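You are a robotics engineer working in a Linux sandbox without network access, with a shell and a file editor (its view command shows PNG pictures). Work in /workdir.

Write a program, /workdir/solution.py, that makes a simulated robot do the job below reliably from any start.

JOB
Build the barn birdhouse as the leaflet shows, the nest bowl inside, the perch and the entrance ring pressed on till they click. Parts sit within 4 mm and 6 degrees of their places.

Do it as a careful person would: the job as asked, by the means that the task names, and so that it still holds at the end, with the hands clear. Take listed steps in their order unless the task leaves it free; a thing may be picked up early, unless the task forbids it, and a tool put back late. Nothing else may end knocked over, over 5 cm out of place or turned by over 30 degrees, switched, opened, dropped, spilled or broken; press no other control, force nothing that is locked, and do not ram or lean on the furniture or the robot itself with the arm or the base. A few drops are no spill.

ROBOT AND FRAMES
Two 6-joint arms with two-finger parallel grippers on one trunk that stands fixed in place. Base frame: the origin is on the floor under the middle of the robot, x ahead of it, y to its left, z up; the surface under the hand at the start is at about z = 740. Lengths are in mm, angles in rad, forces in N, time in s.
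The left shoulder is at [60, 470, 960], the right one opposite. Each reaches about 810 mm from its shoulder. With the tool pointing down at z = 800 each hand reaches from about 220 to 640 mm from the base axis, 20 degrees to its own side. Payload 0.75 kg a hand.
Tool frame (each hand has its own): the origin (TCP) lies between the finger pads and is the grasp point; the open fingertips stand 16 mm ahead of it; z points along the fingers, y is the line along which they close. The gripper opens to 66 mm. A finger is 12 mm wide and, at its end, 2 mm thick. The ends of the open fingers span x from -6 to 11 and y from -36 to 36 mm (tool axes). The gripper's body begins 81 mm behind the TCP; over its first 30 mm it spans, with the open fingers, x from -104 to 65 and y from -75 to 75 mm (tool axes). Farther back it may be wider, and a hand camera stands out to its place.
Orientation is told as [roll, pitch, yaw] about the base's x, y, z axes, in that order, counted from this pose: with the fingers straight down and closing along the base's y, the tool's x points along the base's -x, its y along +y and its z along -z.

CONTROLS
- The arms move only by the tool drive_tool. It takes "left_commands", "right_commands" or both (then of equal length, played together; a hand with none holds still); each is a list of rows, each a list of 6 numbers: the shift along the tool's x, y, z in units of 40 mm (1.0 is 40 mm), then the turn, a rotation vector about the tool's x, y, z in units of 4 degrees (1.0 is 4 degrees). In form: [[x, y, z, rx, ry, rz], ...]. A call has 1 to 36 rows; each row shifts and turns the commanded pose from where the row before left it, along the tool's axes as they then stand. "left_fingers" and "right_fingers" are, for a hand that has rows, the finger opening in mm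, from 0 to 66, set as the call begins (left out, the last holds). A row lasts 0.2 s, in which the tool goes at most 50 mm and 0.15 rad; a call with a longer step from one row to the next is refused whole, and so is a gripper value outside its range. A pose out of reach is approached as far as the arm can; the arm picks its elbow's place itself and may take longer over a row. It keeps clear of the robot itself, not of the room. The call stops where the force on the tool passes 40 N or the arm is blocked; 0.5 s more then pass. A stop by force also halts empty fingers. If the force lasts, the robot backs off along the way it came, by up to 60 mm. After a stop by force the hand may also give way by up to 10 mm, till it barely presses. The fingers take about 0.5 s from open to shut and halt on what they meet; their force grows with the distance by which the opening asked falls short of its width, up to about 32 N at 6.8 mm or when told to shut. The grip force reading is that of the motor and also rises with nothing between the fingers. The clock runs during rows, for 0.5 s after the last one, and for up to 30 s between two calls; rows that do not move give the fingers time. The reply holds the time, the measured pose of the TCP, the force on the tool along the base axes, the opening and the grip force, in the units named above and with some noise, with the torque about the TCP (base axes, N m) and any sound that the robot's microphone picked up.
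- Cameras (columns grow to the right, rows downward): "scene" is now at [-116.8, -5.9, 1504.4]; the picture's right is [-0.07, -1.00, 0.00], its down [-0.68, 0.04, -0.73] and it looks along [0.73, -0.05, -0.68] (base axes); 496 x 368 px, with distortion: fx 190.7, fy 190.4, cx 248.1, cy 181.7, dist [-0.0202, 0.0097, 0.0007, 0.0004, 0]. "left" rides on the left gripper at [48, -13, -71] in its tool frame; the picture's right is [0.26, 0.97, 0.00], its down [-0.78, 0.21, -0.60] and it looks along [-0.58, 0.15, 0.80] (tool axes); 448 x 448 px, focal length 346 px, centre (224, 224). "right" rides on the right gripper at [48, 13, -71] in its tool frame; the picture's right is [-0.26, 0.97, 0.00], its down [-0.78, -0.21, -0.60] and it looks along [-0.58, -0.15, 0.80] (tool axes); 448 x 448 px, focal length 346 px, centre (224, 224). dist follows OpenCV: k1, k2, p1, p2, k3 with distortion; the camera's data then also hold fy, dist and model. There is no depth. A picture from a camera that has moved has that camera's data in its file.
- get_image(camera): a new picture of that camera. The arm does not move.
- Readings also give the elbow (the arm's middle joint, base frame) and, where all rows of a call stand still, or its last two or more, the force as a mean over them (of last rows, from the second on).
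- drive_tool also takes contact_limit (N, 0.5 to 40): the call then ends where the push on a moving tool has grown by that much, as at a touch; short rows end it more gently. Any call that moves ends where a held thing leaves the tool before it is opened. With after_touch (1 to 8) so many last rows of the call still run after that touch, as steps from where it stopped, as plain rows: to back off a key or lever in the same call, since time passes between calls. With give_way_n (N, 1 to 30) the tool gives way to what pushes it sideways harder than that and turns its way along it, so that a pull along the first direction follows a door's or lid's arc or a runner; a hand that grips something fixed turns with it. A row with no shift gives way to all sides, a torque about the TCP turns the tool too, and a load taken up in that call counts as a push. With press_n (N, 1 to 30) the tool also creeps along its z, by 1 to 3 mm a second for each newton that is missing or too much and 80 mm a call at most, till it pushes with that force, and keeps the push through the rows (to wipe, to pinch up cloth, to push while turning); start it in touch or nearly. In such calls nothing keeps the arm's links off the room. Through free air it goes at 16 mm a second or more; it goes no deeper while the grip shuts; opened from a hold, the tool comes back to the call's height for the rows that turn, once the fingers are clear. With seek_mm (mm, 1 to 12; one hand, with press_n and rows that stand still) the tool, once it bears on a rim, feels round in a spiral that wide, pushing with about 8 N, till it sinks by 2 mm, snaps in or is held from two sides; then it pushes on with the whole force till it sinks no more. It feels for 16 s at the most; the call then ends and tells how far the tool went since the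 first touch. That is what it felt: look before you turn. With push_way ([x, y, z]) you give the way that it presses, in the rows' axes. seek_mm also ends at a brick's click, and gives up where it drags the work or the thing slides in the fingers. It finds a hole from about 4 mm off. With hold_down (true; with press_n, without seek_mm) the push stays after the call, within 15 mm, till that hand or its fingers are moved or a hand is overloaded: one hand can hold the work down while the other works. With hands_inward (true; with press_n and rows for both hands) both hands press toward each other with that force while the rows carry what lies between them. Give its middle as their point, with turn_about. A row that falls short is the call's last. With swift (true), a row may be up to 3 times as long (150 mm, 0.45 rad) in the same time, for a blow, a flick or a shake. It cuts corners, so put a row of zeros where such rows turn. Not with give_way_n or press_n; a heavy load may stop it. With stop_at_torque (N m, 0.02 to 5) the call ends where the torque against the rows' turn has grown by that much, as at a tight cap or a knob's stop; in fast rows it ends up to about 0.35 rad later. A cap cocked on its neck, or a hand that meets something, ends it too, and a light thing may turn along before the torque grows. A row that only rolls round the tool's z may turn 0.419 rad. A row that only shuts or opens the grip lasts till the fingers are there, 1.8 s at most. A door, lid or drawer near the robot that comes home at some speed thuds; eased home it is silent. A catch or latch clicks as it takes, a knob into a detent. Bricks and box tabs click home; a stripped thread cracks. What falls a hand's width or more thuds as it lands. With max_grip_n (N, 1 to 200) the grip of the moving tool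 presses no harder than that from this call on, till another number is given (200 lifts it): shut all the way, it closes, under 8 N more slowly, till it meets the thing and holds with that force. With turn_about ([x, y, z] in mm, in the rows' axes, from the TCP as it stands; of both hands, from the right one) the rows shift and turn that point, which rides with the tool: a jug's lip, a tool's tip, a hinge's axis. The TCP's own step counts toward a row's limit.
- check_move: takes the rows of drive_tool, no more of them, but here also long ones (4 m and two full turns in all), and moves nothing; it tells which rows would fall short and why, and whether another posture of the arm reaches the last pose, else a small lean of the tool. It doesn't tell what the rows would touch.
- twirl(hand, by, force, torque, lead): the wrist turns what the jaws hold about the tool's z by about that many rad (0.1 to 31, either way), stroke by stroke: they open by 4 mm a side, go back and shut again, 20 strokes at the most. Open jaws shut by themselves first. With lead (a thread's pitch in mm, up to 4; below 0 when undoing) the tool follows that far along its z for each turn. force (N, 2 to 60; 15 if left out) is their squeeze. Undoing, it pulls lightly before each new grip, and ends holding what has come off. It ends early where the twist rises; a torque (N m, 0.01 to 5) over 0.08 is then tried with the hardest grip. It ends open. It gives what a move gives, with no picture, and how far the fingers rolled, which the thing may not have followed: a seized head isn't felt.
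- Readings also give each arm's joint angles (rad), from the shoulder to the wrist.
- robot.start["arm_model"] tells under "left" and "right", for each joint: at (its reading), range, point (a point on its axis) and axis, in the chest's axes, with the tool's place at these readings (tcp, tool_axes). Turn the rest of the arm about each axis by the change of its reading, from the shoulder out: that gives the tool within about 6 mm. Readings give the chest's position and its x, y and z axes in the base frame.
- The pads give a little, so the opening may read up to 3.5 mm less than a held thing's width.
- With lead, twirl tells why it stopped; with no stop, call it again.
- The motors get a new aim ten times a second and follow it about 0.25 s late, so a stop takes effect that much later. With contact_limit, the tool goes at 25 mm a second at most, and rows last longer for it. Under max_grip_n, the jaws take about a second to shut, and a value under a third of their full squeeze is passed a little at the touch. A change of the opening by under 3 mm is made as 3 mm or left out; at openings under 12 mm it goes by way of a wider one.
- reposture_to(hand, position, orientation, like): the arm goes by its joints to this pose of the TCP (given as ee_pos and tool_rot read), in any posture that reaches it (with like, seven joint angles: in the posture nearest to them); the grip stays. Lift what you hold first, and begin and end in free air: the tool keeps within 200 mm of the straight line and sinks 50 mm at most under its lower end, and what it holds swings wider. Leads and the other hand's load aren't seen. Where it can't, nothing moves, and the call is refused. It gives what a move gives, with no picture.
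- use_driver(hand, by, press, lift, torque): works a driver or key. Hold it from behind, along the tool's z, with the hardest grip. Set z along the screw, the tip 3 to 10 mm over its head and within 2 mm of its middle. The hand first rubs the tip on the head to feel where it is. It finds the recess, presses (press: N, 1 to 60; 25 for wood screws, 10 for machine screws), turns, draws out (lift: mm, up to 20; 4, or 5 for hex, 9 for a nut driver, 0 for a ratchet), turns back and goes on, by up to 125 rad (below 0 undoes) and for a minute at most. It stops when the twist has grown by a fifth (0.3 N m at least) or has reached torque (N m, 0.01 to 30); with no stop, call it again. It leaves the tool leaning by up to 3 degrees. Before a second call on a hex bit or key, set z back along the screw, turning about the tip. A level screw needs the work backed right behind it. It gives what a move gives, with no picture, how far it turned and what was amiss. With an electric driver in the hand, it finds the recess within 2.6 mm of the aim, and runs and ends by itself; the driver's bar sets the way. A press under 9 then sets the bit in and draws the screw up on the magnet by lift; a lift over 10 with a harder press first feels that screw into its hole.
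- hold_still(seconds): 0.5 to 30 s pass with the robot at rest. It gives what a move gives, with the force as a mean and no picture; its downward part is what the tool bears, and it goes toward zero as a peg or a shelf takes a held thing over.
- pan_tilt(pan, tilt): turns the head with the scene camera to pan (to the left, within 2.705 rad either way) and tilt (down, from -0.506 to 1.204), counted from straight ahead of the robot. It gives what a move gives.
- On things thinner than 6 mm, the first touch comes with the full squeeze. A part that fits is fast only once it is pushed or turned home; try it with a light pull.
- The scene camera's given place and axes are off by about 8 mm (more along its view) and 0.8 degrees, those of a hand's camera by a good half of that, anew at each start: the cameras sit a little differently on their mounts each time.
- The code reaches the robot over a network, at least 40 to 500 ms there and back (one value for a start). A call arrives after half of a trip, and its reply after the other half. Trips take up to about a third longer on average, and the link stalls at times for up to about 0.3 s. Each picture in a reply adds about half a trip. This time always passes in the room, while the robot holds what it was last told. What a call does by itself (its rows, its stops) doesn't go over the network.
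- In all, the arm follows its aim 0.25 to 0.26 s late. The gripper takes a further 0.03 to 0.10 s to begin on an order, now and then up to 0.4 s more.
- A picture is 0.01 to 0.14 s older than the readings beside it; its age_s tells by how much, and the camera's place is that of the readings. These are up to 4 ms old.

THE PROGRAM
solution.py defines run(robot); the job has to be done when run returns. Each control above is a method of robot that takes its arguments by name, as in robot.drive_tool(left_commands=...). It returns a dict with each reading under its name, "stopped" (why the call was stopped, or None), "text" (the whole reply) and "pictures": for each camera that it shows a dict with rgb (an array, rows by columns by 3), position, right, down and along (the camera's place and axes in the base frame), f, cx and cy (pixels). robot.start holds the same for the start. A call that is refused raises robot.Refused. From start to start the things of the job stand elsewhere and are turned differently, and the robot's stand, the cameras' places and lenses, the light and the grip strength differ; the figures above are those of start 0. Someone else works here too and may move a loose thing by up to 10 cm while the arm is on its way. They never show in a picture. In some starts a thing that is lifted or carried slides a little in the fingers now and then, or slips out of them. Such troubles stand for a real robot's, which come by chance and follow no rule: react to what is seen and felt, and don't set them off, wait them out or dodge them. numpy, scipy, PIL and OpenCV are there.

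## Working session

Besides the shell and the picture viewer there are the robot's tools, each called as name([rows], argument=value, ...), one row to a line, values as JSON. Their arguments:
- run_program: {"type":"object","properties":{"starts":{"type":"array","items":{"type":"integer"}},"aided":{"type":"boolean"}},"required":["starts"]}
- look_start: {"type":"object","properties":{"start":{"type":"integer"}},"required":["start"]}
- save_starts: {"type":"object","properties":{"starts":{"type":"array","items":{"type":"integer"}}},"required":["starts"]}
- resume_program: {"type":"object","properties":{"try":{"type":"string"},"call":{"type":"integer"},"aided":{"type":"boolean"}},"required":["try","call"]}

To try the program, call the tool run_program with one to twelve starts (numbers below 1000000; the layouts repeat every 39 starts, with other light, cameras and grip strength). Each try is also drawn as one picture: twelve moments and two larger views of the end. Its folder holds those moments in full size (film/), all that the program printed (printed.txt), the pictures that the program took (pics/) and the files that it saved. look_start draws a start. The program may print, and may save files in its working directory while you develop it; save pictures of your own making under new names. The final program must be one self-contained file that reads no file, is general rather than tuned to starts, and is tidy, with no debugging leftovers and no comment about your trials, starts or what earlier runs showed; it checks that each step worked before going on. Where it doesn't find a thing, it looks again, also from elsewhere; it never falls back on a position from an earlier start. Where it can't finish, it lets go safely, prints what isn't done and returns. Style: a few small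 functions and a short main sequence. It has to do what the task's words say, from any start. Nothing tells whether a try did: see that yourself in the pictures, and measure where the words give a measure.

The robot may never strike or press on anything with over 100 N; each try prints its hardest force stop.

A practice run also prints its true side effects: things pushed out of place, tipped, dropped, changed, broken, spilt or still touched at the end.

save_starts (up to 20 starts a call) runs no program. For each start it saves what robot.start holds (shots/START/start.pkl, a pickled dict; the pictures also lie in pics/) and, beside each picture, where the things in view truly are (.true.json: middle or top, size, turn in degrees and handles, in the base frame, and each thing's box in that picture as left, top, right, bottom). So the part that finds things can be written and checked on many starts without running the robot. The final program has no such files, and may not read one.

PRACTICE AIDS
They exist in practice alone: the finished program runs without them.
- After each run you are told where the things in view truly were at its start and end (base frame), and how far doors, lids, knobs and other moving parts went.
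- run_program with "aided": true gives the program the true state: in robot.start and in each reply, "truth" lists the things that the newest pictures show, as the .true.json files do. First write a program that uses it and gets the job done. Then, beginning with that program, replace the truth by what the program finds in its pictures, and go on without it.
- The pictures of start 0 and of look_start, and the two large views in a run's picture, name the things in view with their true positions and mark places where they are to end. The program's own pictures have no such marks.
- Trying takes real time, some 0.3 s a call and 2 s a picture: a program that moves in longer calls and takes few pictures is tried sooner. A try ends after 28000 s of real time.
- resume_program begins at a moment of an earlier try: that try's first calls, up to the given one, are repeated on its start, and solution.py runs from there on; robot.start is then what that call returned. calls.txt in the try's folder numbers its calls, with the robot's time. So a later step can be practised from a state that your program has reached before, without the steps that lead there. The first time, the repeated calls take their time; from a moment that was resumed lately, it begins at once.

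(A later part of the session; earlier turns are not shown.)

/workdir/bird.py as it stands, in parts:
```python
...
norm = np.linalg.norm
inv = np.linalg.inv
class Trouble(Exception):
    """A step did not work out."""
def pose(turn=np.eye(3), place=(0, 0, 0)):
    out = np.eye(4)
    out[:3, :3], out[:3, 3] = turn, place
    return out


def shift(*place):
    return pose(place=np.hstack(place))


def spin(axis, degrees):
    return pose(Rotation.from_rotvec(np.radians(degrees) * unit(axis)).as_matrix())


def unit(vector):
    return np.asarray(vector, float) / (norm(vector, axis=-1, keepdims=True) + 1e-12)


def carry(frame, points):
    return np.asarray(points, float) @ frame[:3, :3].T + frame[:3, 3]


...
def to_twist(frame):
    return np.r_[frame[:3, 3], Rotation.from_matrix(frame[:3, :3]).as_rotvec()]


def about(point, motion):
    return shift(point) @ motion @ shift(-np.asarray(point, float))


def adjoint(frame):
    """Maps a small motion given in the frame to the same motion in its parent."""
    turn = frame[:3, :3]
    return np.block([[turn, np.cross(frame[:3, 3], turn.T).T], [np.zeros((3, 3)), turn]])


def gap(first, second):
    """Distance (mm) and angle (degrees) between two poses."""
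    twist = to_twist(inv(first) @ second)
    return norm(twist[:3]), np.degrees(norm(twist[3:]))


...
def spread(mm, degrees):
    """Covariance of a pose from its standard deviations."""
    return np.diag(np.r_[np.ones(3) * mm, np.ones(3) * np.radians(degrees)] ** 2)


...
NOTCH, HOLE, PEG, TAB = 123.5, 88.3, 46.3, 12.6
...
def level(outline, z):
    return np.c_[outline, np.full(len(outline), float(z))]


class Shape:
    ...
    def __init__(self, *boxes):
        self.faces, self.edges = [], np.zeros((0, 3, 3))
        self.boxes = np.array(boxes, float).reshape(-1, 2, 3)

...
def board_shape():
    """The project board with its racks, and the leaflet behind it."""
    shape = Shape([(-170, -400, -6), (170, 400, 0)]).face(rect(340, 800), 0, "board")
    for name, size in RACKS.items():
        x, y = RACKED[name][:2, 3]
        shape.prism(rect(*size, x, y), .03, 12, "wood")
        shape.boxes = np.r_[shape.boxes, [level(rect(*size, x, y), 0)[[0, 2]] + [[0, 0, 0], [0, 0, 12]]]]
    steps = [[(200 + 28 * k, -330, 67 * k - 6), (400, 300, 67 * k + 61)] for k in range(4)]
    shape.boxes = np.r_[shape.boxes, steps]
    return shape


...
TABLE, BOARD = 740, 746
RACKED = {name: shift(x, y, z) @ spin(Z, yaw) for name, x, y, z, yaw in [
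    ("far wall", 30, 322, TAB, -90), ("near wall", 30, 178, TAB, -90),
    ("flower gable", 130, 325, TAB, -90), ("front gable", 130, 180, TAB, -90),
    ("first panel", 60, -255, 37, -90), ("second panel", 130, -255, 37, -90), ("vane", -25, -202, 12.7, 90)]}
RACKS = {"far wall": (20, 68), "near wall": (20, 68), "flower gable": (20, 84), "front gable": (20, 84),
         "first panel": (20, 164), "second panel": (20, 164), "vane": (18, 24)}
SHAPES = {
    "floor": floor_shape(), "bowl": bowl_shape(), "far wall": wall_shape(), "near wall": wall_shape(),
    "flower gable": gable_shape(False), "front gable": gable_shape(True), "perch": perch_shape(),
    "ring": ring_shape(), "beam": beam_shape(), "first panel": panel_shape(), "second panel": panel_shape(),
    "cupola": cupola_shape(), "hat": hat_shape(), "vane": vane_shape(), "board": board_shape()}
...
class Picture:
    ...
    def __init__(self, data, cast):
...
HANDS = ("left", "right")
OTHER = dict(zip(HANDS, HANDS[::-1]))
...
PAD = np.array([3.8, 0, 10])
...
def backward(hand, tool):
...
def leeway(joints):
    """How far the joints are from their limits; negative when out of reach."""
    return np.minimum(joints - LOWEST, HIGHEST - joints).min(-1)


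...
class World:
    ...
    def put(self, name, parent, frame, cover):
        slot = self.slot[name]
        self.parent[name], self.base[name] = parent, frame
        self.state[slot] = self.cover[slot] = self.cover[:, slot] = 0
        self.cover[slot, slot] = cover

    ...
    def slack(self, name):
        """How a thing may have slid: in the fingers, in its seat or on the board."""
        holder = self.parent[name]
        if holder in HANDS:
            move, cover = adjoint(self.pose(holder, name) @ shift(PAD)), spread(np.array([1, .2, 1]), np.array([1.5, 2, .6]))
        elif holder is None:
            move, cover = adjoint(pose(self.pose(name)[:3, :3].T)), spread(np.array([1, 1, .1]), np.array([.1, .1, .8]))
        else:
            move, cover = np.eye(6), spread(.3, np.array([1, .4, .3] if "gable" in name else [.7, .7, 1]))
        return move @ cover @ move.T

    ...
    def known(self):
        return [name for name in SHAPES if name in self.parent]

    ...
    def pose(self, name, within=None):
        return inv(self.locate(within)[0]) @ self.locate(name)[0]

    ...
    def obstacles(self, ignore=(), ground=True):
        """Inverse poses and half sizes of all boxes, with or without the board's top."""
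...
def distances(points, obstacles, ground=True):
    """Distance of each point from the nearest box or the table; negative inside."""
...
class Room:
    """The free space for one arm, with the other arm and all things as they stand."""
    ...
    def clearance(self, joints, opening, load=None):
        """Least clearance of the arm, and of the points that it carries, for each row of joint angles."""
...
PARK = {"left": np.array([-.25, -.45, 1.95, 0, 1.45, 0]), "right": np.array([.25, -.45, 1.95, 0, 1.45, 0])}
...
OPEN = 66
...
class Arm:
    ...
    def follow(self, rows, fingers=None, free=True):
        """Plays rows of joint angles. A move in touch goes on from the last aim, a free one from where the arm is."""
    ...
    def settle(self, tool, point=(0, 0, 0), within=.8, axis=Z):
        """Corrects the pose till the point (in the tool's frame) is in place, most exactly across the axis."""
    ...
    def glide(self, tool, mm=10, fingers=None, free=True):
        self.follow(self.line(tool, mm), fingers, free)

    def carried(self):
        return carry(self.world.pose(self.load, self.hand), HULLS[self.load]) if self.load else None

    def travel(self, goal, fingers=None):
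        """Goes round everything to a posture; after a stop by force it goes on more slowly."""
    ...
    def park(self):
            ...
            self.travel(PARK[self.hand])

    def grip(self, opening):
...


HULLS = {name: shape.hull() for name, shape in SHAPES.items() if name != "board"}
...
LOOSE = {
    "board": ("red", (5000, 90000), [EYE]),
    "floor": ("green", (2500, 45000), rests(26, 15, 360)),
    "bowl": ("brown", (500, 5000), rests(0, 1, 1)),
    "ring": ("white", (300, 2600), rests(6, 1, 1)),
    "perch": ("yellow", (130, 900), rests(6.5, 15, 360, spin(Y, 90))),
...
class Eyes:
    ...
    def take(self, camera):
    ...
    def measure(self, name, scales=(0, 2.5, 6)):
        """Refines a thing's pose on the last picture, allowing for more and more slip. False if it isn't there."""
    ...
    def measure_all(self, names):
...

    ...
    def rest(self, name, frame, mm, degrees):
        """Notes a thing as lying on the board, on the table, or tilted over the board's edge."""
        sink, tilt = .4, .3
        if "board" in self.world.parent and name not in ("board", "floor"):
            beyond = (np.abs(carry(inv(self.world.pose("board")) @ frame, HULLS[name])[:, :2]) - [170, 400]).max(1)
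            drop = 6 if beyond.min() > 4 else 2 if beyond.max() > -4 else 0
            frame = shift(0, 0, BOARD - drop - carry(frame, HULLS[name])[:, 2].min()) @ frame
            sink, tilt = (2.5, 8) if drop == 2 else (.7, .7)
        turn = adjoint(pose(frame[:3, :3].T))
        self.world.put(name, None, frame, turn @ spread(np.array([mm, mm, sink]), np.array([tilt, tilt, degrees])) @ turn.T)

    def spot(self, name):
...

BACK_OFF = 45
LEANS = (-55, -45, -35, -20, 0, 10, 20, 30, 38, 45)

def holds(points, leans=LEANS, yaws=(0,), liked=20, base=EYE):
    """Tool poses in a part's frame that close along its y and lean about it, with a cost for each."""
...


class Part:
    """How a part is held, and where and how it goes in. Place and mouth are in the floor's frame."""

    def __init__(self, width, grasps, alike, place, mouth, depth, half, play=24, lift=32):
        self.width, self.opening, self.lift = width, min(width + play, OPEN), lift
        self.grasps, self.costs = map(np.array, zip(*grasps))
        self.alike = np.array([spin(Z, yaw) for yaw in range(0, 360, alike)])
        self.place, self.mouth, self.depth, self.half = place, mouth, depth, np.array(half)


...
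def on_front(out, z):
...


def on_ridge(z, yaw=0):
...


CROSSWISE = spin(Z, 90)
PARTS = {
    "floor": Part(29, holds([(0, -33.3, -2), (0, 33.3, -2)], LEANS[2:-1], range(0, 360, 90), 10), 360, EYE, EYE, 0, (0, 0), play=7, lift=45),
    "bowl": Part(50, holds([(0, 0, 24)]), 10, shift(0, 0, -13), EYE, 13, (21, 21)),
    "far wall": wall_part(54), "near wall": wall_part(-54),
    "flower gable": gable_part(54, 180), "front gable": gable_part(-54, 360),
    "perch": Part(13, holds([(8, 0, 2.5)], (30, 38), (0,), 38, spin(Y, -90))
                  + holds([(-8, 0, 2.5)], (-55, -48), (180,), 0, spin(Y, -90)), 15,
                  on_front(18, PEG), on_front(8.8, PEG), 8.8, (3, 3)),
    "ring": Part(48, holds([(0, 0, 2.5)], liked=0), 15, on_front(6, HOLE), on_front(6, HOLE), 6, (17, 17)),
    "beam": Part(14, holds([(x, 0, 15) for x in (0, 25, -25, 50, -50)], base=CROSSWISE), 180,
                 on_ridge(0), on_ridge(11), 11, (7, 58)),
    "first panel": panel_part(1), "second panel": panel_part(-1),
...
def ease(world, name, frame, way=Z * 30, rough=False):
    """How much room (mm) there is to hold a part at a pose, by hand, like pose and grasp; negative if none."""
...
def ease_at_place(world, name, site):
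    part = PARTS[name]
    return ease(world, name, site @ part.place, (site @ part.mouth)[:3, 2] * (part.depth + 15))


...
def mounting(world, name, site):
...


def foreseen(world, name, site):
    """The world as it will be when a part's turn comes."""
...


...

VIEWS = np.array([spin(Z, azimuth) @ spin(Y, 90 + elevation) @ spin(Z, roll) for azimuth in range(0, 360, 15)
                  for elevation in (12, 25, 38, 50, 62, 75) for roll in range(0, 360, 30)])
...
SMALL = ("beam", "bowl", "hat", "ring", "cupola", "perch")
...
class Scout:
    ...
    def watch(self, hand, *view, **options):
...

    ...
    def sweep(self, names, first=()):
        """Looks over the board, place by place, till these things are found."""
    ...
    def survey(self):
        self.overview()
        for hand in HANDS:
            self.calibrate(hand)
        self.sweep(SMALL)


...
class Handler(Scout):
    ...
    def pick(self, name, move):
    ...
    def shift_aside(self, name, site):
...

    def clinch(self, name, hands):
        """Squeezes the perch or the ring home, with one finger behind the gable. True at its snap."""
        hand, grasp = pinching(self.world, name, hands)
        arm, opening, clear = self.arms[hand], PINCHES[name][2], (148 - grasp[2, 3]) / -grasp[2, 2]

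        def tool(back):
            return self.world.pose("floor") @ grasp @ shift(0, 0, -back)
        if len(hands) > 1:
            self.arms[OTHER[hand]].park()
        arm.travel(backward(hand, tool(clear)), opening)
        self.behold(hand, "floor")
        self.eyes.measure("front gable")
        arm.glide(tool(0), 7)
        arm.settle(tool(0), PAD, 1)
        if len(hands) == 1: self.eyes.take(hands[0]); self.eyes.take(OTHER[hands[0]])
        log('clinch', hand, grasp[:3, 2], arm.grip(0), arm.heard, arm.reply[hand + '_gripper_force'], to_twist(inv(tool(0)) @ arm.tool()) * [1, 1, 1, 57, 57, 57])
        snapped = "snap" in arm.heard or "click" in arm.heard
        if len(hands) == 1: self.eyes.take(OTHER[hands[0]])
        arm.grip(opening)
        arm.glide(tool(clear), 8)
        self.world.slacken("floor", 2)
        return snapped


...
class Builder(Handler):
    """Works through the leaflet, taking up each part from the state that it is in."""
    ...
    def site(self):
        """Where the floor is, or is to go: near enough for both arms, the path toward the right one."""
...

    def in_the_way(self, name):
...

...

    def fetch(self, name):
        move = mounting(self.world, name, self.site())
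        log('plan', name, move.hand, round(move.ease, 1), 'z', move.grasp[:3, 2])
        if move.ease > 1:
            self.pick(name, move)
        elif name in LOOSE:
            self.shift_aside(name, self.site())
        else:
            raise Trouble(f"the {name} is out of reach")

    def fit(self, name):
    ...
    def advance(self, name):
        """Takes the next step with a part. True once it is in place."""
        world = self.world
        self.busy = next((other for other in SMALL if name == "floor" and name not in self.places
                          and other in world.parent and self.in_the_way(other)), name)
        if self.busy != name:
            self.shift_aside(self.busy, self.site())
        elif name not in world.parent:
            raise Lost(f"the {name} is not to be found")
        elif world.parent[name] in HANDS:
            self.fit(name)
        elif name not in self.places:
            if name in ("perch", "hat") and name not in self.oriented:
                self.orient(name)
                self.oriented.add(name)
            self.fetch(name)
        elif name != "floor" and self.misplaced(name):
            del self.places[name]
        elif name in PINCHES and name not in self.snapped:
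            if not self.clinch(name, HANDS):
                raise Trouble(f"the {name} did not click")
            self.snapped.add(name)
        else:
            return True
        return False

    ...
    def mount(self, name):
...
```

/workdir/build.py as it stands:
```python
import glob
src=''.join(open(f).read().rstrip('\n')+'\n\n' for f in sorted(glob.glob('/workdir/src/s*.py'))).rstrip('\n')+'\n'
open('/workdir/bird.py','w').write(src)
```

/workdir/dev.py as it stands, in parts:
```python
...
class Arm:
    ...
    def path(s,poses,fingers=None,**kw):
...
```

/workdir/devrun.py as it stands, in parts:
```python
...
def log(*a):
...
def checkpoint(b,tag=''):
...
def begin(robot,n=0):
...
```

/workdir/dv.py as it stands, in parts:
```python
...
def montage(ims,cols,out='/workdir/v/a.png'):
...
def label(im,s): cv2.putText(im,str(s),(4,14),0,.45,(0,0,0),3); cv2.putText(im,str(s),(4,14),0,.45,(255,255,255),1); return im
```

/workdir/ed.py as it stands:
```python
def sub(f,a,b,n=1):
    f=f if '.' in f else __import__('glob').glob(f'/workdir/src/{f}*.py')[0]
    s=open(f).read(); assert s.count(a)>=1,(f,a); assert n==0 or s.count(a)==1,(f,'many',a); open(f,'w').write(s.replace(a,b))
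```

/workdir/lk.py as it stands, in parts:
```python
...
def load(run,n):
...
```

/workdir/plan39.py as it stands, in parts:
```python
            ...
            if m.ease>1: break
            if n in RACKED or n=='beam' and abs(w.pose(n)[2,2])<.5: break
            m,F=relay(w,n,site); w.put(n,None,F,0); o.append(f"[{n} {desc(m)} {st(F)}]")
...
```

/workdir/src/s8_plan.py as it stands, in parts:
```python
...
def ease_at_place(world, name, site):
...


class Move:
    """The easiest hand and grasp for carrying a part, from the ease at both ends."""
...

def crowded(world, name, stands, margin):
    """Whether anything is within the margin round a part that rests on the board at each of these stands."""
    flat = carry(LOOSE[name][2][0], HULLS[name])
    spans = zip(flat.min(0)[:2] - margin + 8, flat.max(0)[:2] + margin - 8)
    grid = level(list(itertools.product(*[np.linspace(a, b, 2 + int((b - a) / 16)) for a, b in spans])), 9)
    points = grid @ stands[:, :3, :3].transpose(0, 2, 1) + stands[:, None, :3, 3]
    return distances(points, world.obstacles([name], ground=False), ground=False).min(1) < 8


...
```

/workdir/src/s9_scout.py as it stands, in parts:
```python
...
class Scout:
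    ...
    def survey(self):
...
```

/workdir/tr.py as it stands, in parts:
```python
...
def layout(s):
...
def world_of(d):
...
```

```bash
cd /workdir && python - <<'E'
from ed import sub
# spare grasps
sub('s8','''    def __init__(self, width, grasps, alike, place, mouth, depth, half, play=24, lift=32):
        self.width, self.opening, self.lift = width, min(width + play, OPEN), lift
        self.grasps, self.costs = map(np.array, zip(*grasps))
''','''    def __init__(self, width, grasps, alike, place, mouth, depth, half, play=24, lift=32, spare=()):
        self.width, self.opening, self.lift = width, min(width + play, OPEN), lift
        self.grasps, self.costs = map(np.array, zip(*grasps, *spare))
        self.spare = np.arange(len(self.grasps)) >= len(grasps)
''')
sub('s8','''"""How a part is held, and where and how it goes in. Place and mouth are in the floor's frame."""''',
'''"""How a part is held, and where and how it goes in. Place and mouth are in the floor's frame.

    Spare grasps serve only to move the part about on the board."""''')
sub('s8','''on_front(18, PEG), on_front(8.8, PEG), 8.8, (3, 3)),''','''on_front(18, PEG), on_front(8.8, PEG), 8.8, (3, 3),
                  spare=holds([(0, 0, 2.5)], LEANS[2:], (0, 180), 10, spin(Y, -90))),''')
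sub('s8','''"beam": Part(14, holds([(x, 0, 15) for x in (0, 25, -25, 50, -50)], base=CROSSWISE), 180,
                 on_ridge(0), on_ridge(11), 11, (7, 58)),''','''"beam": Part(13, holds([(x, 0, 15) for x in (0, 25, -25, 50, -50)], base=CROSSWISE), 180,
                 on_ridge(0), on_ridge(11), 11, (7, 58), spare=holds([(2.5, 0, 33)], (35, 45, 55), liked=0)),''')
sub('s8','''    return ease(world, name, site @ part.place, (site @ part.mouth)[:3, 2] * (part.depth + 15))''',
'''    way = (site @ part.mouth)[:3, 2] * (part.depth + 15)
    return np.where(part.spare, -20, ease(world, name, site @ part.place, way))''')
sub('s8','''VIEWS = np.array(''','''def handle(world, racks, way):
    """The hand and the tool's pose on the board for sliding the board along a way by one of these racks."""
    options = []
    for rack, hand in itertools.product(racks, HANDS):
        base, end = shift(RACKED[rack][:2, 3], 0) @ CROSSWISE, RACKS[rack][1] / 2 - 12
        grasps, costs = map(np.array, zip(*holds([(0, 0, 10), (end, 0, 10)], LEANS[4:], (0, 180), 20, base)))
        tools, room = world.pose("board") @ grasps, Room(world, hand, rival=PARK[OTHER[hand]])
        joints = backward(hand, np.stack([tools, shift(way * 1.6) @ tools, tools @ shift(0, 0, -BACK_OFF)], 1))
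        for grasp, cost, rows in zip(grasps, costs, joints):
            clear = room.clearance(rows[::2], RACK_OPENING).min()
            options.append((min(leeway(rows).min() * 40, clear * 4, 14) - cost, len(options), hand, grasp))
    if max(options)[0] < 0:
        raise Trouble("the board can't be moved")
    return max(options)[2:]


VIEWS = np.array(''')
sub('s8','''BACK_OFF = 45
''','''BACK_OFF, RACK_OPENING = 45, 42
''')
# loose things ride on the board
sub('s7','''        sink, tilt = .4, .3
        if "board" in self.world.parent and name not in ("board", "floor"):
            beyond = (np.abs(carry(inv(self.world.pose("board")) @ frame, HULLS[name])[:, :2]) - [170, 400]).max(1)
            drop = 6 if beyond.min() > 4 else 2 if beyond.max() > -4 else 0
            frame = shift(0, 0, BOARD - drop - carry(frame, HULLS[name])[:, 2].min()) @ frame
            sink, tilt = (2.5, 8) if drop == 2 else (.7, .7)
        turn = adjoint(pose(frame[:3, :3].T))
        self.world.put(name, None, frame, turn @ spread(np.array([mm, mm, sink]), np.array([tilt, tilt, degrees])) @ turn.T)
''','''        sink, tilt, ground = .4, .3, "board" if name == "floor" else None
        if name not in ("board", "floor"):
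            beyond = (np.abs(carry(inv(self.world.pose("board")) @ frame, HULLS[name])[:, :2]) - [170, 400]).max(1)
            drop = 6 if beyond.min() > 4 else 2 if beyond.max() > -4 else 0
            frame = shift(0, 0, BOARD - drop - carry(frame, HULLS[name])[:, 2].min()) @ frame
            sink, tilt, ground = (2.5, 8, None) if drop == 2 else (.7, .7, None if drop else "board")
        turn = adjoint(pose(frame[:3, :3].T))
        cover = turn @ spread(np.array([mm, mm, sink]), np.array([tilt, tilt, degrees])) @ turn.T
        self.world.put(name, ground, inv(self.world.pose(ground)) @ frame, cover)
''')
sub('s5','''        elif holder is None:
''','''        elif holder in (None, "board") and name not in RACKED:
''')
sub('s6','''    def carried(self):''','''    def haul(self, way):
        """Draws what the hand grips along a way, leading the soft arm by as much as it takes."""
        start, lead = self.tool(), np.zeros(3)
        for _ in range(9):
            miss = start[:3, 3] + way - self.tool()[:3, 3]
            log('      haul', miss, lead, self.reply[self.hand + '_ft_force'])
            if miss @ unit(way) < 4:
                return
            leads = np.linspace(lead, lead + unit(miss) * min(norm(miss), 16), 6)[1:]
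            self.follow(backward(self.hand, [shift(lead) @ start for lead in leads]), free=False)
            lead = leads[-1]

    def carried(self):''')
sub('sa','''    def clinch(self, name, hands):''','''    def drag(self, racks, way):
        """Slides the board over the table by one of these empty racks."""
        world = self.world
        hand, grasp = handle(world, racks, way)
        arm = self.arms[hand]

        def tool(back):
            return world.pose("board") @ grasp @ shift(0, 0, -back)
        self.arms[OTHER[hand]].park()
        arm.travel(backward(hand, tool(BACK_OFF)), RACK_OPENING)
        self.eyes.take(hand)
        self.eyes.measure_all(world.known())
        arm.glide(tool(0), 7)
        arm.settle(tool(0), PAD, 1.5)
        if abs(arm.grip(0) - 19) < 4:
            point = carry(arm.tool(), PAD)
            with contextlib.suppress(Trouble):
                arm.haul(way)
            self.follow_board(point, (carry(arm.tool(), PAD) - point) * [1, 1, 0])
        arm.grip(RACK_OPENING)
        arm.glide(arm.tool() @ shift(0, 0, -BACK_OFF), 7)
        self.locate_board(hand)

    def follow_board(self, point, moved):
        """Notes that a point of the board has moved; pulled off its middle, the board turns as well."""
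        board = self.world.pose("board")
        lever = (point - board[:3, 3]) * [1, 1, 0]
        yaw = np.degrees(np.cross(lever, moved)[2] / (lever @ lever + 230 ** 2))
        log('board moved', moved, yaw)
        move = adjoint(inv(board) @ shift(point))
        cover = move @ spread(np.array([3, 3, .2]), np.array([.1, .1, 2])) @ move.T
        self.world.put("board", None, shift(moved) @ about(point, spin(Z, yaw)) @ board, cover)

    def locate_board(self, hand):
        """Measures the board anew by the house and by what else stands on it."""
        for distance in (330, 270, 300):
            if self.watch(hand, self.world.pose("floor")[:3, 3], distance, -Z) and self.eyes.measure("floor"):
                self.eyes.measure_all(self.world.known())
                return log('board', to_twist(self.world.pose('board')) * [1, 1, 1, 57, 57, 57])
        raise Trouble("the floor is not to be seen")

    def clinch(self, name, hands):''')
sub('sa','''    def fetch(self, name):
        move = mounting(self.world, name, self.site())
        log('plan', name, move.hand, round(move.ease, 1), 'z', move.grasp[:3, 2])
        if move.ease > 1:
            self.pick(name, move)
        elif name in LOOSE:
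            self.shift_aside(name, self.site())
        else:
            raise Trouble(f"the {name} is out of reach")
''','''    def at_the_brink(self, name):
        return carry(self.world.pose(name, "board"), HULLS[name])[:, 0].min() < -168

    def clear_of(self, hinders):
        """Moves one loose part that hinders aside. True if none does."""
        for name in SMALL:
            if name in self.world.parent and name not in self.places and hinders(name):
                self.busy = name
                self.shift_aside(name, self.site())
                return False
        return True

    def empty_racks(self, side):
        return [name for name in RACKED if name in self.places and RACKED[name][1, 3] * side > 0]

    def drawn(self, side):
        """How far one side of the board has come from where it was."""
        return carry(self.world.pose("board"), Y * side * 220) - carry(self.home, Y * side * 220)

    def fetch(self, name):
        move = mounting(self.world, name, self.site())
        side = np.sign(RACKED[name][1, 3]) if name in RACKED else 0
        log('plan', name, move.hand, round(move.ease, 1), 'z', move.grasp[:3, 2])
        if move.ease < 2.5 and self.empty_racks(side) and norm(self.drawn(side)) < 70:
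            if self.clear_of(self.at_the_brink):
                self.drag(self.empty_racks(side), -X * (50 if move.ease < -10 else 28))
        elif move.ease > 1:
            if name != "floor" or self.clear_of(self.in_the_way):
                self.pick(name, move)
        elif name in LOOSE:
            if name != "floor" or self.clear_of(self.in_the_way):
                self.shift_aside(name, self.site())
        else:
            raise Trouble(f"the {name} is out of reach")

    def return_board(self):
        """Pushes the board back if it was drawn far."""
        for _ in range(4):
            side = max((1, -1), key=lambda side: norm(self.drawn(side)))
            if norm(self.drawn(side)) < 36:
                return
            self.drag(self.empty_racks(side), -self.drawn(side) * [1, 1, 0])
        raise Trouble("the board is not back in its place")
''')
sub('sa','''        self.busy = next((other for other in SMALL if name == "floor" and name not in self.places
                          and other in world.parent and self.in_the_way(other)), name)
        if self.busy != name:
            self.shift_aside(self.busy, self.site())
        elif name not in world.parent:''','''        self.busy = name
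        if name not in world.parent:''')
sub('s9','''        self.sweep(SMALL)''','''        self.sweep(SMALL)
        self.home = self.world.pose("board")''')
E
python build.py && python plan39.py 1 5 7 13 15 18 19 21 28 34 37 14 4
```

```text
1 [perch 11r (459,-451,-149)] secon 4r 5s
5 [bowl 3 11r (402,-151,51)] [hat -30 11r (363,-201,-119)] [floor 3l (419,25,-89)] [perch 9r (525,-324,31)] secon 2r 9s
7 [hat -37 10l (420,130,-90)] front 2l [perch 10r (580,-395,-60)] secon 4r 6s
13 [beam -48 12l (390,155,60)] [hat -13 12l (310,130,-0)] [perch 11r (450,-420,-0)] 6s
15 [beam -39 11l (440,155,120)] front -4l!!! [perch 10r (580,-445,-60)] secon 2r 4s
18 [beam -8 11l (428,120,90)] [perch 5r (448,-430,-0)] !!!the hat is out of reach 12s
19 [beam -27 8l (390,155,-60)] [perch 12r (490,-445,-120)] 5s
21 !!!the beam is out of reach 0s
28 [hat -48 11l (312,150,119)] [perch 12r (341,-450,-151)] 5s
34 [beam -34 10l (370,155,-120)] [perch 12r (430,-470,60)] 5s
37 [beam -11 11l (390,155,60)] [hat -45 11l (310,130,-90)] 3s
14 [floor 5r (420,30,-90)] flowe 4l beam -5l!!! secon 4r 5s
4 flowe -17r!!! front -17l!!! beam -9l!!! first 3r secon -17l!!! 1s
```

```bash
cd /workdir && cat > t7.py <<'E'
from tr import *
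import bird
for s,n in ((21,'beam'),(14,'beam'),(4,'beam'),(18,'hat')):
    d=layout(s); w=world_of(d); b=d['board']; site=shift(b[0,3]-98,12,772)
    f=foreseen(w,n,site) if s!=21 else w
    print(s,n,d[n][:3].round(2))
    P=PARTS[n]
    for rough in (True,False):
        e=ease(f,n,d[n],rough=rough); print(rough,e.max(1)[:,-12:].round(0))
E
python t7.py; python - <<'E'
import sys; sys.path.insert(0,'/workdir')
import json,cv2,numpy as np
ims=[]
for s,n in ((4,'ridge beam'),(14,'ridge beam'),(21,'ridge beam'),(18,'cupola roof')):
  for c in ('scene','left'):
    t=[x for x in json.load(open(f'/workdir/shots/{s}/pics/000_{c}.true.json'))['things'] if x['name']==n]
    if t: print(s,c,t[0])
E
```

```text
21 beam [[ -0.     0.05  -1.   312.48]
 [ -0.    -1.    -0.05 140.81]
 [ -1.     0.     0.   747.  ]]
True [[ -7.  -3.   3.   6.   5.   6.   5.   4.   3.   9.   9.  10.]
 [  0.  -2.  -7. -16. -18. -18. -13. -11.  -9. -17. -17. -17.]]
False [[  -7.   -3.   -6. -190. -189. -186.   -0.   -3.   -7.  -31.  -37.  -38.]
 [ -15.   -2.   -7.  -16.  -18.  -18.  -13.  -11.   -9.  -17.  -17.  -17.]]
14 beam [[ -0.    -0.07  -1.   312.46]
 [  0.    -1.     0.07 288.92]
 [ -1.     0.     0.   747.  ]]
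True [[  2.   5.   6.   3.  -1.   2.   4.   6.   6.  -8.  -9.  -1.]
 [-15. -15. -15. -15. -15. -16. -16. -17. -17. -17. -17. -17.]]
False [[-14. -25. -26.  -8.  -1.  -8. -14. -20. -15.  -8.  -9.  -1.]
 [-15. -15. -15. -15. -15. -16. -16. -17. -17. -17. -17. -17.]]
4 beam [[ -0.    -0.03  -1.   754.49]
 [  0.    -1.     0.03 223.46]
 [ -1.     0.     0.   747.  ]]
True [[-12. -10.  -8.  -9. -12. -11. -12. -13. -16.   3.   1.  -5.]
 [-15. -15. -15. -15. -15. -15. -15. -15. -15. -17. -17. -18.]]
False [[-12. -10.  -8.  -9. -12. -11. -12. -13. -16.  -7.   1.  -5.]
 [-15. -15. -15. -15. -15. -15. -15. -15. -15. -17. -17. -18.]]
18 hat [[  0.84  -0.54   0.   627.  ]
 [  0.54   0.84   0.   142.  ]
 [  0.     0.     1.   745.25]]
True [[-17. -12.  10.  10.   9.  -5. -16. -16.  -0.   8.   9.  10.]
 [-16. -16. -17. -17. -17. -17. -17. -17. -17. -17. -17. -17.]]
False [[-17. -12. -16. -16. -16.  -5. -16. -16.  -0. -17. -17. -17.]
 [-16. -16. -17. -17. -17. -17. -17. -17. -17. -17. -17. -17.]]
4 scene {'name': 'ridge beam', 'centre': [739.0, 224.0, 747.0], 'size': [14.0, 152.0, 39.0], 'yaw': 178.0, 'tilt': 90, 'foot_top_z': [740.0, 754.0]}
4 left {'name': 'ridge beam', 'centre': [739.0, 224.0, 747.0], 'size': [14.0, 152.0, 39.0], 'yaw': 178.0, 'tilt': 90, 'foot_top_z': [740.0, 754.0], 'box': [142, 308, 169, 330]}
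14 scene {'name': 'ridge beam', 'centre': [297.0, 290.0, 747.0], 'size': [14.0, 152.0, 39.0], 'yaw': 176.0, 'tilt': 90, 'foot_top_z': [740.0, 754.0], 'box': [171, 187, 213, 202]}
14 left {'name': 'ridge beam', 'centre': [297.0, 290.0, 747.0], 'size': [14.0, 152.0, 39.0], 'yaw': 176.0, 'tilt': 90, 'foot_top_z': [740.0, 754.0], 'box': [305, 0, 354, 11]}
21 scene {'name': 'ridge beam', 'centre': [297.0, 140.0, 747.0], 'size': [14.0, 152.0, 39.0], 'yaw': -177.0, 'tilt': 90, 'foot_top_z': [740.0, 754.0], 'box': [136, 223, 186, 246]}
21 left {'name': 'ridge beam', 'centre': [297.0, 140.0, 747.0], 'size': [14.0, 152.0, 39.0], 'yaw': -177.0, 'tilt': 90, 'foot_top_z': [740.0, 754.0], 'box': [194, 0, 374, 51]}
18 scene {'name': 'cupola roof', 'centre': [627.0, 142.0, 757.0], 'size': [38.0, 38.0, 24.0], 'yaw': 33.0, 'tilt': 10, 'foot_top_z': [740.0, 773.0]}
18 left {'name': 'cupola roof', 'centre': [627.0, 142.0, 757.0], 'size': [38.0, 38.0, 24.0], 'yaw': 33.0, 'tilt': 10, 'foot_top_z': [740.0, 773.0], 'box': [151, 288, 171, 319]}
```

```bash
cd /workdir && python - <<'E'
from dv import *
ims=[]
for s,c,box in ((4,'left',(110,275,200,365)),(14,'scene',(150,160,230,240)),(21,'left',(190,0,380,190)),(21,'scene',(120,190,210,280)),(18,'left',(40,220,240,420)),(18,'scene',(170,90,330,250))):
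    im=cv2.imread(f'/workdir/shots/{s}/pics/000_{c}.png')[box[1]:box[3],box[0]:box[2]]
    im=cv2.resize(im,(400,400),interpolation=cv2.INTER_CUBIC)
    ims.append(label(np.ascontiguousarray(im if c=='scene' else im[::-1,::-1]),f'{s} {c}'))
montage(ims,3)
E
```

```text
(no output)
```

View /workdir/v/a.png

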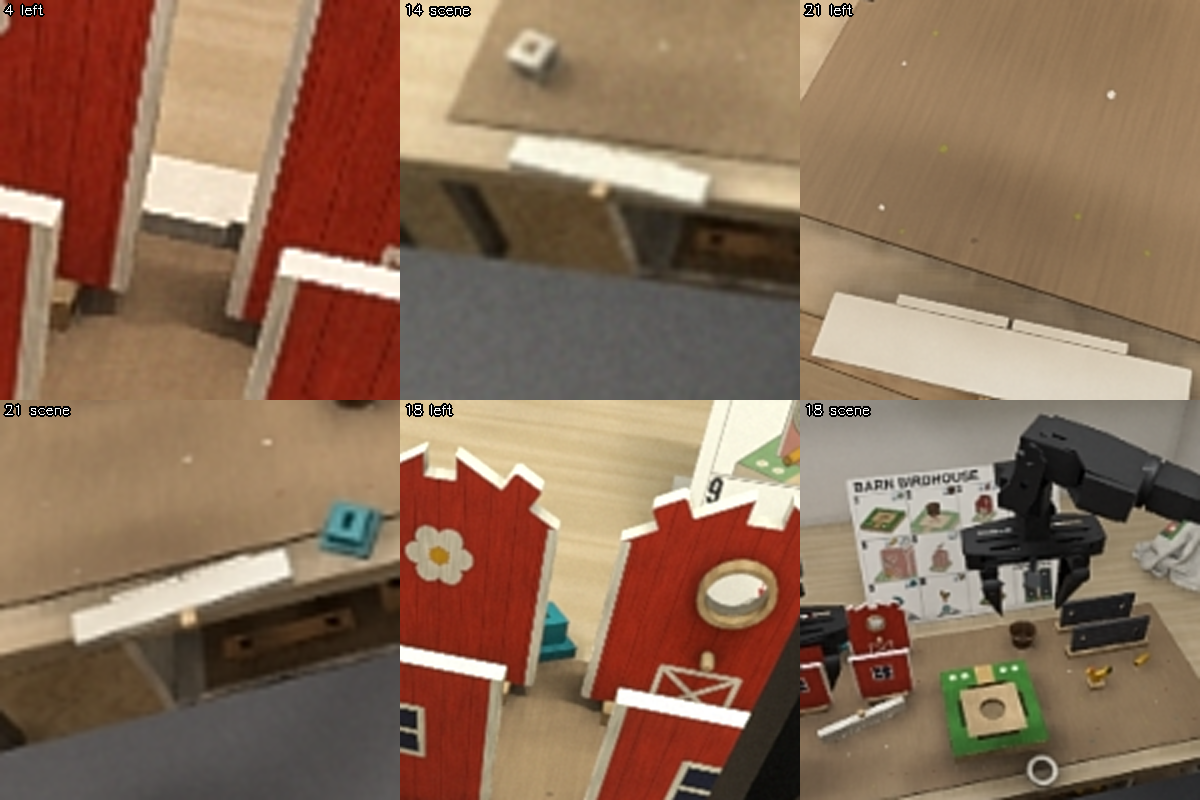

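```bash
cd /workdir && python - <<'E'
from ed import sub
s=open('src/s8_plan.py').read()
a=s.index('def crowded('); b=s.index('def handle(')
new='''def crowded(world, name, rest, stands, margin):
    """Whether anything is within the margin round a part that rests on the board at each of these stands."""
    flat = carry(rest, HULLS[name])
    spans = zip(flat.min(0)[:2] - margin + 8, flat.max(0)[:2] + margin - 8)
    grid = level(list(itertools.product(*[np.linspace(a, b, 2 + int((b - a) / 16)) for a, b in spans])), 9)
    points = grid @ stands[:, :3, :3].transpose(0, 2, 1) + stands[:, None, :3, 3]
    return distances(points, world.obstacles([name], ground=False), ground=False).min(1) < 8


def resting_places(world, name, rest, site):
    """Free poses on the board for a loose part."""
    spots = np.array([shift(x, y, 0) for x in range(-140, 141, 20) for y in range(-375, 376, 25)])
    yaws = np.array([spin(Z, yaw) for yaw in range(0, 1 if name in ("bowl", "ring") else 360, 30)])
    stands = (spots[:, None] @ yaws).reshape(-1, 4, 4)
    corners = np.array(list(itertools.product(*carry(rest, SHAPES[name].boxes[0]).T)))
    corners = corners @ stands[:, :3, :3].transpose(0, 2, 1) + stands[:, None, :3, 3]
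    stands = world.pose("board") @ stands[(np.abs(corners[..., :2]) < [190 if name == "floor" else 162, 392]).all((1, 2))]
    if name == "floor":
        return stands[~crowded(world, name, rest, stands, 10)] @ rest
    stands = stands[~crowded(world, name, rest, stands, 16)]
    return stands[~crowded(foreseen(world, name, site), name, rest, stands, 16)] @ rest


def relays(world, name, rest, site, goal):
    """Moves to resting places, each with the lesser of its own ease and that of going on to the goal."""
    source, future = world.pose(name), foreseen(world, name, site)
    picking, near, ranked = ease(world, name, source), site if name == "floor" else source, []
    for frame in sorted(resting_places(world, name, rest, site), key=lambda frame: np.dot(gap(frame, near), (1, .5)))[:900]:
        there = ease(world, name, frame, rough=True).max(1)
        first, second = np.minimum(picking.max(1), there).max(), np.minimum(there, goal.max(1)).max()
        if first > 1:
            ranked.append((-min(first, second, 8), len(ranked), frame))
    for _, rank, frame in sorted(ranked)[:60]:
        move = Move(name, picking, ease(world, name, frame))
        if move.ease > 1:
            value = min(move.ease, Move(name, ease(future, name, frame), goal).ease)
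            yield value, -rank, move, frame @ move.turn
            if value > 6:
                return


def relay(world, name, site):
    """A move to a resting place from which a part gets on more easily. Gives the move and the pose."""
    goal = ease_at_place(foreseen(world, name, site), name, site)
    options = list(relays(world, name, LOOSE[name][2][0], site, goal))
    if not options and name == "beam":
        raising = np.where(PARTS[name].spare & (PARTS[name].costs < 4), 12, -20) + 0 * goal
        options = list(relays(world, name, shift(0, 0, 7) @ spin(Y, 90), site, raising))
    if not options:
        raise Trouble(f"the {name} is out of reach")
    return max(options)[2:]


'''
open('src/s8_plan.py','w').write(s[:a]+new+s[b:])
sub('s8','(35, 45, 55), liked=0)','(35, 45, 55, 68, 80), liked=0)')
sub('s2','''    steps = [[(200 + 28 * k, -330, 67 * k - 6), (400, 300, 67 * k + 61)] for k in range(4)]
''','''    steps = [[(near + 28 * k, -20 - half, 67 * k - 6), (400, half - 20, 67 * k + 61)]
             for k in range(4) for near, half in ((200, 230), (218, 310))]
''')
sub('plan39.py',"if n in RACKED or n=='beam' and abs(w.pose(n)[2,2])<.5: break","if n in RACKED: break")
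E
python build.py && python plan39.py 18 21 14 37 | cut -c1-250
```

```text
18 [beam -8 11l (428,120,90)] [perch 5r (448,-430,-0)] 12s
21 [beam 3 11l (400,205,-150)] [bowl -52 10r (420,-145,20)] [hat -26 11l (360,130,180)] front -8l!!! [perch 11r (520,-495,-120)] [beam 10l (420,205,-120)] secon 1r 9s
14 [floor 5r (420,30,-90)] flowe 4l [beam 3l (380,255,180)] [beam 6l (380,255,180)] secon 4r 17s
37 [beam -11 11l (390,155,60)] [hat -45 11l (310,130,-90)] 3s
```

```bash
cd /workdir
cat > solution.py <<'E'
import sys; sys.path.insert(0,'/workdir')
from devrun import *
def run(robot):
    r=begin(robot); b=Builder(r)
    try:
        b.survey(); checkpoint(b,'survey')
        for name in PARTS:
            b.mount(name); checkpoint(b,name)
        b.return_board()
        for a in b.arms.values(): a.park()
        print('ALL DONE')
    except Exception as e: log(traceback.format_exc()); print('FAILED',repr(e))
E
python build.py; python -c "import devrun"; tail -5 src/s9_scout.py
```

```text
        self.overview()
        for hand in HANDS:
            self.calibrate(hand)
        self.sweep(SMALL)
        self.home = self.world.pose("board")
```

run_program(starts=[0,16,2,33])

```text
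start 0: the program ran to its end; ended at 300 s after 102 calls; force stops 0; side effects: none; picture: runs/019_start0/film.png
truly, at the start (base frame, mm): birdhouse floor middle [460.0, -33.0, 759.0], turned -103.0 degrees; nest bowl middle [372.0, -174.0, 763.0], turned 97.0 degrees; front gable middle [575.0, 160.0, 820.0], turned -90.0 degrees; flower gable middle [580.0, 305.0, 820.0], turned -90.0 degrees; window wall middle [480.0, 302.0, 804.0], turned -90.0 degrees; roof panel middle [580.0, -275.0, 783.0], turned -170.0 degrees; window wall middle [480.0, 158.0, 804.0], turned -90.0 degrees; roof panel middle [510.0, -275.0, 783.0], turned -170.0 degrees; ridge beam middle [334.0, 244.0, 765.0], turned -87.0 degrees; wooden cupola middle [340.0, 365.0, 763.0], turned -139.0 degrees; cupola roof middle [284.0, 101.0, 758.0], turned 177.0 degrees; rooster vane middle [425.0, -222.0, 772.0], turned -90.0 degrees; entrance ring middle [313.0, -350.0, 752.0], turned 109.0 degrees; wooden perch middle [385.0, -387.0, 752.0], turned -8.0 degrees; birdhouse project board middle [450.0, -20.0, 749.0], turned -90.0 degrees
truly, at the end (base frame, mm): birdhouse floor middle [355.0, 8.0, 759.0], turned 1.0 degrees; nest bowl middle [372.0, -174.0, 763.0], turned 97.0 degrees; front gable middle [576.0, 160.0, 820.0], turned -90.0 degrees; flower gable middle [580.0, 305.0, 820.0], turned -90.0 degrees; window wall middle [480.0, 302.0, 804.0], turned -90.0 degrees; roof panel middle [580.0, -275.0, 783.0], turned -30.0 degrees; window wall middle [480.0, 158.0, 804.0], turned -90.0 degrees; roof panel middle [510.0, -275.0, 783.0], turned -30.0 degrees; ridge beam middle [334.0, 244.0, 765.0], turned -87.0 degrees; wooden cupola middle [340.0, 365.0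, 763.0], turned -140.0 degrees; cupola roof middle [312.0, 156.0, 758.0], turned 180.0 degrees; rooster vane middle [425.0, -222.0, 772.0], turned -90.0 degrees; entrance ring middle [313.0, -350.0, 752.0], turned 109.0 degrees; wooden perch middle [385.0, -387.0, 753.0], turned -8.0 degrees; birdhouse project board middle [450.0, -20.0, 749.0], turned -90.0 degrees; birdhouse leaflet middle [745.0, -21.0, 873.0], turned -88.0 degrees
bowl: the bowl is not where it was
bowl: the bowl is not where it was
bowl: the bowl is not where it was
bowl: the bowl is not where it was
FAILED Lost('the bowl is not where it was')

start 16: the program ran to its end; ended at 637 s after 196 calls; force stops 0; side effects: none; picture: runs/019_start16/film.png
truly, at the start (base frame, mm): birdhouse floor middle [420.0, -20.0, 759.0], turned -90.0 degrees; nest bowl middle [585.0, 37.0, 763.0], turned -97.0 degrees; front gable middle [575.0, 160.0, 820.0], turned -90.0 degrees; flower gable middle [580.0, 305.0, 820.0], turned -90.0 degrees; window wall middle [480.0, 302.0, 804.0], turned -90.0 degrees; roof panel middle [580.0, -275.0, 783.0], turned -161.0 degrees; window wall middle [480.0, 158.0, 804.0], turned -90.0 degrees; roof panel middle [510.0, -275.0, 783.0], turned -161.0 degrees; ridge beam middle [446.0, 162.0, 765.0], turned -174.0 degrees; wooden cupola middle [312.0, 325.0, 763.0], turned 14.0 degrees; cupola roof middle [303.0, 222.0, 758.0], turned -147.0 degrees; rooster vane middle [425.0, -222.0, 772.0], turned -90.0 degrees; entrance ring middle [353.0, -296.0, 752.0], turned 144.0 degrees; wooden perch middle [341.0, -385.0, 752.0], turned -173.0 degrees; birdhouse project board middle [450.0, -20.0, 749.0], turned -90.0 degrees
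truly, at the end (base frame, mm): birdhouse floor middle [352.0, 5.0, 759.0], turned 1.0 degrees; nest bowl middle [585.0, 37.0, 763.0], turned -98.0 degrees; front gable middle [576.0, 160.0, 820.0], turned -90.0 degrees; flower gable middle [580.0, 305.0, 820.0], turned -90.0 degrees; window wall middle [480.0, 302.0, 804.0], turned -90.0 degrees; roof panel middle [580.0, -275.0, 783.0], turned -36.0 degrees; window wall middle [480.0, 158.0, 804.0], turned -90.0 degrees; roof panel middle [510.0, -275.0, 783.0], turned -36.0 degrees; ridge beam middle [446.0, 162.0, 765.0], turned -174.0 degrees; wooden cupola middle [312.0, 325.0, 763.0], turned 14.0 degrees; cupola roof middle [303.0, 222.0, 758.0], turned -147.0 degrees; rooster vane middle [425.0, -222.0, 772.0], turned -90.0 degrees; entrance ring middle [353.0, -296.0, 752.0], turned 144.0 degrees; wooden perch middle [341.0, -385.0, 753.0], turned -173.0 degrees; birdhouse project board middle [450.0, -20.0, 749.0], turned -90.0 degrees; birdhouse leaflet middle [783.0, -70.0, 873.0], turned -91.0 degrees
floor: the floor is not in the fingers
bowl: the bowl is not to be found
bowl: the bowl is not to be found
bowl: the bowl is not to be found
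bowl: the bowl is not to be found
FAILED Lost('the bowl is not to be found')

start 2: the program ran to its end; ended at 688 s after 319 calls; force stops 0; side effects: bird nest is still touched; picture: runs/019_start2/film.png
truly, at the start (base frame, mm): birdhouse floor middle [470.0, -20.0, 759.0], turned -90.0 degrees; nest bowl middle [415.0, -152.0, 763.0], turned -37.0 degrees; front gable middle [625.0, 160.0, 820.0], turned -90.0 degrees; flower gable middle [630.0, 305.0, 820.0], turned -90.0 degrees; window wall middle [530.0, 302.0, 804.0], turned -90.0 degrees; roof panel middle [630.0, -275.0, 783.0], turned -158.0 degrees; window wall middle [530.0, 158.0, 804.0], turned -90.0 degrees; roof panel middle [560.0, -275.0, 783.0], turned -158.0 degrees; ridge beam middle [471.0, 175.0, 765.0], turned 25.0 degrees; wooden cupola middle [359.0, 364.0, 763.0], turned -17.0 degrees; cupola roof middle [340.0, 301.0, 758.0], turned -179.0 degrees; rooster vane middle [475.0, -221.0, 772.0], turned -90.0 degrees; entrance ring middle [500.0, -302.0, 752.0], turned -158.0 degrees; wooden perch middle [371.0, -326.0, 752.0], turned 73.0 degrees; birdhouse project board middle [500.0, -20.0, 749.0], turned -90.0 degrees
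truly, at the end (base frame, mm): birdhouse floor middle [407.0, 6.0, 759.0], turned 6.0 degrees; nest bowl middle [406.0, 16.0, 807.0], turned -68.0 degrees; front gable middle [626.0, 160.0, 820.0], turned -90.0 degrees; flower gable middle [630.0, 305.0, 820.0], turned -90.0 degrees; window wall middle [530.0, 302.0, 804.0], turned -90.0 degrees; roof panel middle [630.0, -275.0, 783.0], turned -39.0 degrees; window wall middle [530.0, 158.0, 804.0], turned -90.0 degrees; roof panel middle [560.0, -275.0, 783.0], turned -39.0 degrees; ridge beam middle [471.0, 175.0, 765.0], turned 25.0 degrees; wooden cupola middle [359.0, 364.0, 763.0], turned -17.0 degrees; cupola roof middle [340.0, 301.0, 758.0], turned -179.0 degrees; rooster vane middle [475.0, -222.0, 772.0], turned -90.0 degrees; entrance ring middle [500.0, -302.0, 752.0], turned -158.0 degrees; wooden perch middle [372.0, -327.0, 753.0], turned 73.0 degrees; birdhouse project board middle [500.0, -20.0, 749.0], turned -90.0 degrees; birdhouse leaflet middle [801.0, -47.0, 873.0], turned -85.0 degrees
floor: the fingers missed the floor
bowl: the bowl is not where it was
FAILED Trouble('the bowl does not get to its place')

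start 33: the program ran to its end; ended at 770 s after 311 calls; force stops 0; side effects: none; picture: runs/019_start33/film.png
truly, at the start (base frame, mm): birdhouse floor middle [391.0, 44.0, 759.0], turned 175.0 degrees; nest bowl middle [354.0, -109.0, 763.0], turned -12.0 degrees; front gable middle [575.0, 210.0, 820.0], turned -90.0 degrees; flower gable middle [580.0, 355.0, 820.0], turned -90.0 degrees; window wall middle [480.0, 352.0, 804.0], turned -90.0 degrees; roof panel middle [580.0, -225.0, 783.0], turned -121.0 degrees; window wall middle [480.0, 208.0, 804.0], turned -90.0 degrees; roof panel middle [510.0, -225.0, 783.0], turned -121.0 degrees; ridge beam middle [430.0, 237.0, 765.0], turned 13.0 degrees; wooden cupola middle [430.0, 349.0, 763.0], turned 127.0 degrees; cupola roof middle [286.0, 433.0, 758.0], turned 65.0 degrees; rooster vane middle [425.0, -172.0, 772.0], turned -90.0 degrees; entrance ring middle [379.0, -214.0, 752.0], turned -18.0 degrees; wooden perch middle [367.0, -326.0, 752.0], turned 71.0 degrees; birdhouse project board middle [450.0, 30.0, 749.0], turned -90.0 degrees
truly, at the end (base frame, mm): birdhouse floor middle [371.0, -8.0, 759.0], turned 2.0 degrees; nest bowl middle [371.0, 2.0, 775.0], turned -155.0 degrees; front gable middle [576.0, 209.0, 820.0], turned -90.0 degrees; flower gable middle [581.0, 354.0, 820.0], turned -90.0 degrees; window wall middle [481.0, 351.0, 804.0], turned -90.0 degrees; roof panel middle [581.0, -226.0, 783.0], turned -40.0 degrees; window wall middle [481.0, 207.0, 804.0], turned -90.0 degrees; roof panel middle [511.0, -226.0, 783.0], turned -40.0 degrees; ridge beam middle [431.0, 236.0, 765.0], turned 13.0 degrees; wooden cupola middle [431.0, 348.0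, 763.0], turned 127.0 degrees; cupola roof middle [286.0, 433.0, 757.0], turned 66.0 degrees; rooster vane middle [426.0, -172.0, 772.0], turned -90.0 degrees; entrance ring middle [380.0, -215.0, 752.0], turned -18.0 degrees; wooden perch middle [368.0, -327.0, 752.0], turned 71.0 degrees; birdhouse project board middle [451.0, 29.0, 749.0], turned -90.0 degrees; birdhouse leaflet middle [777.0, 89.0, 873.0], turned -98.0 degrees
FAILED Trouble('the bowl does not get to its place')
```

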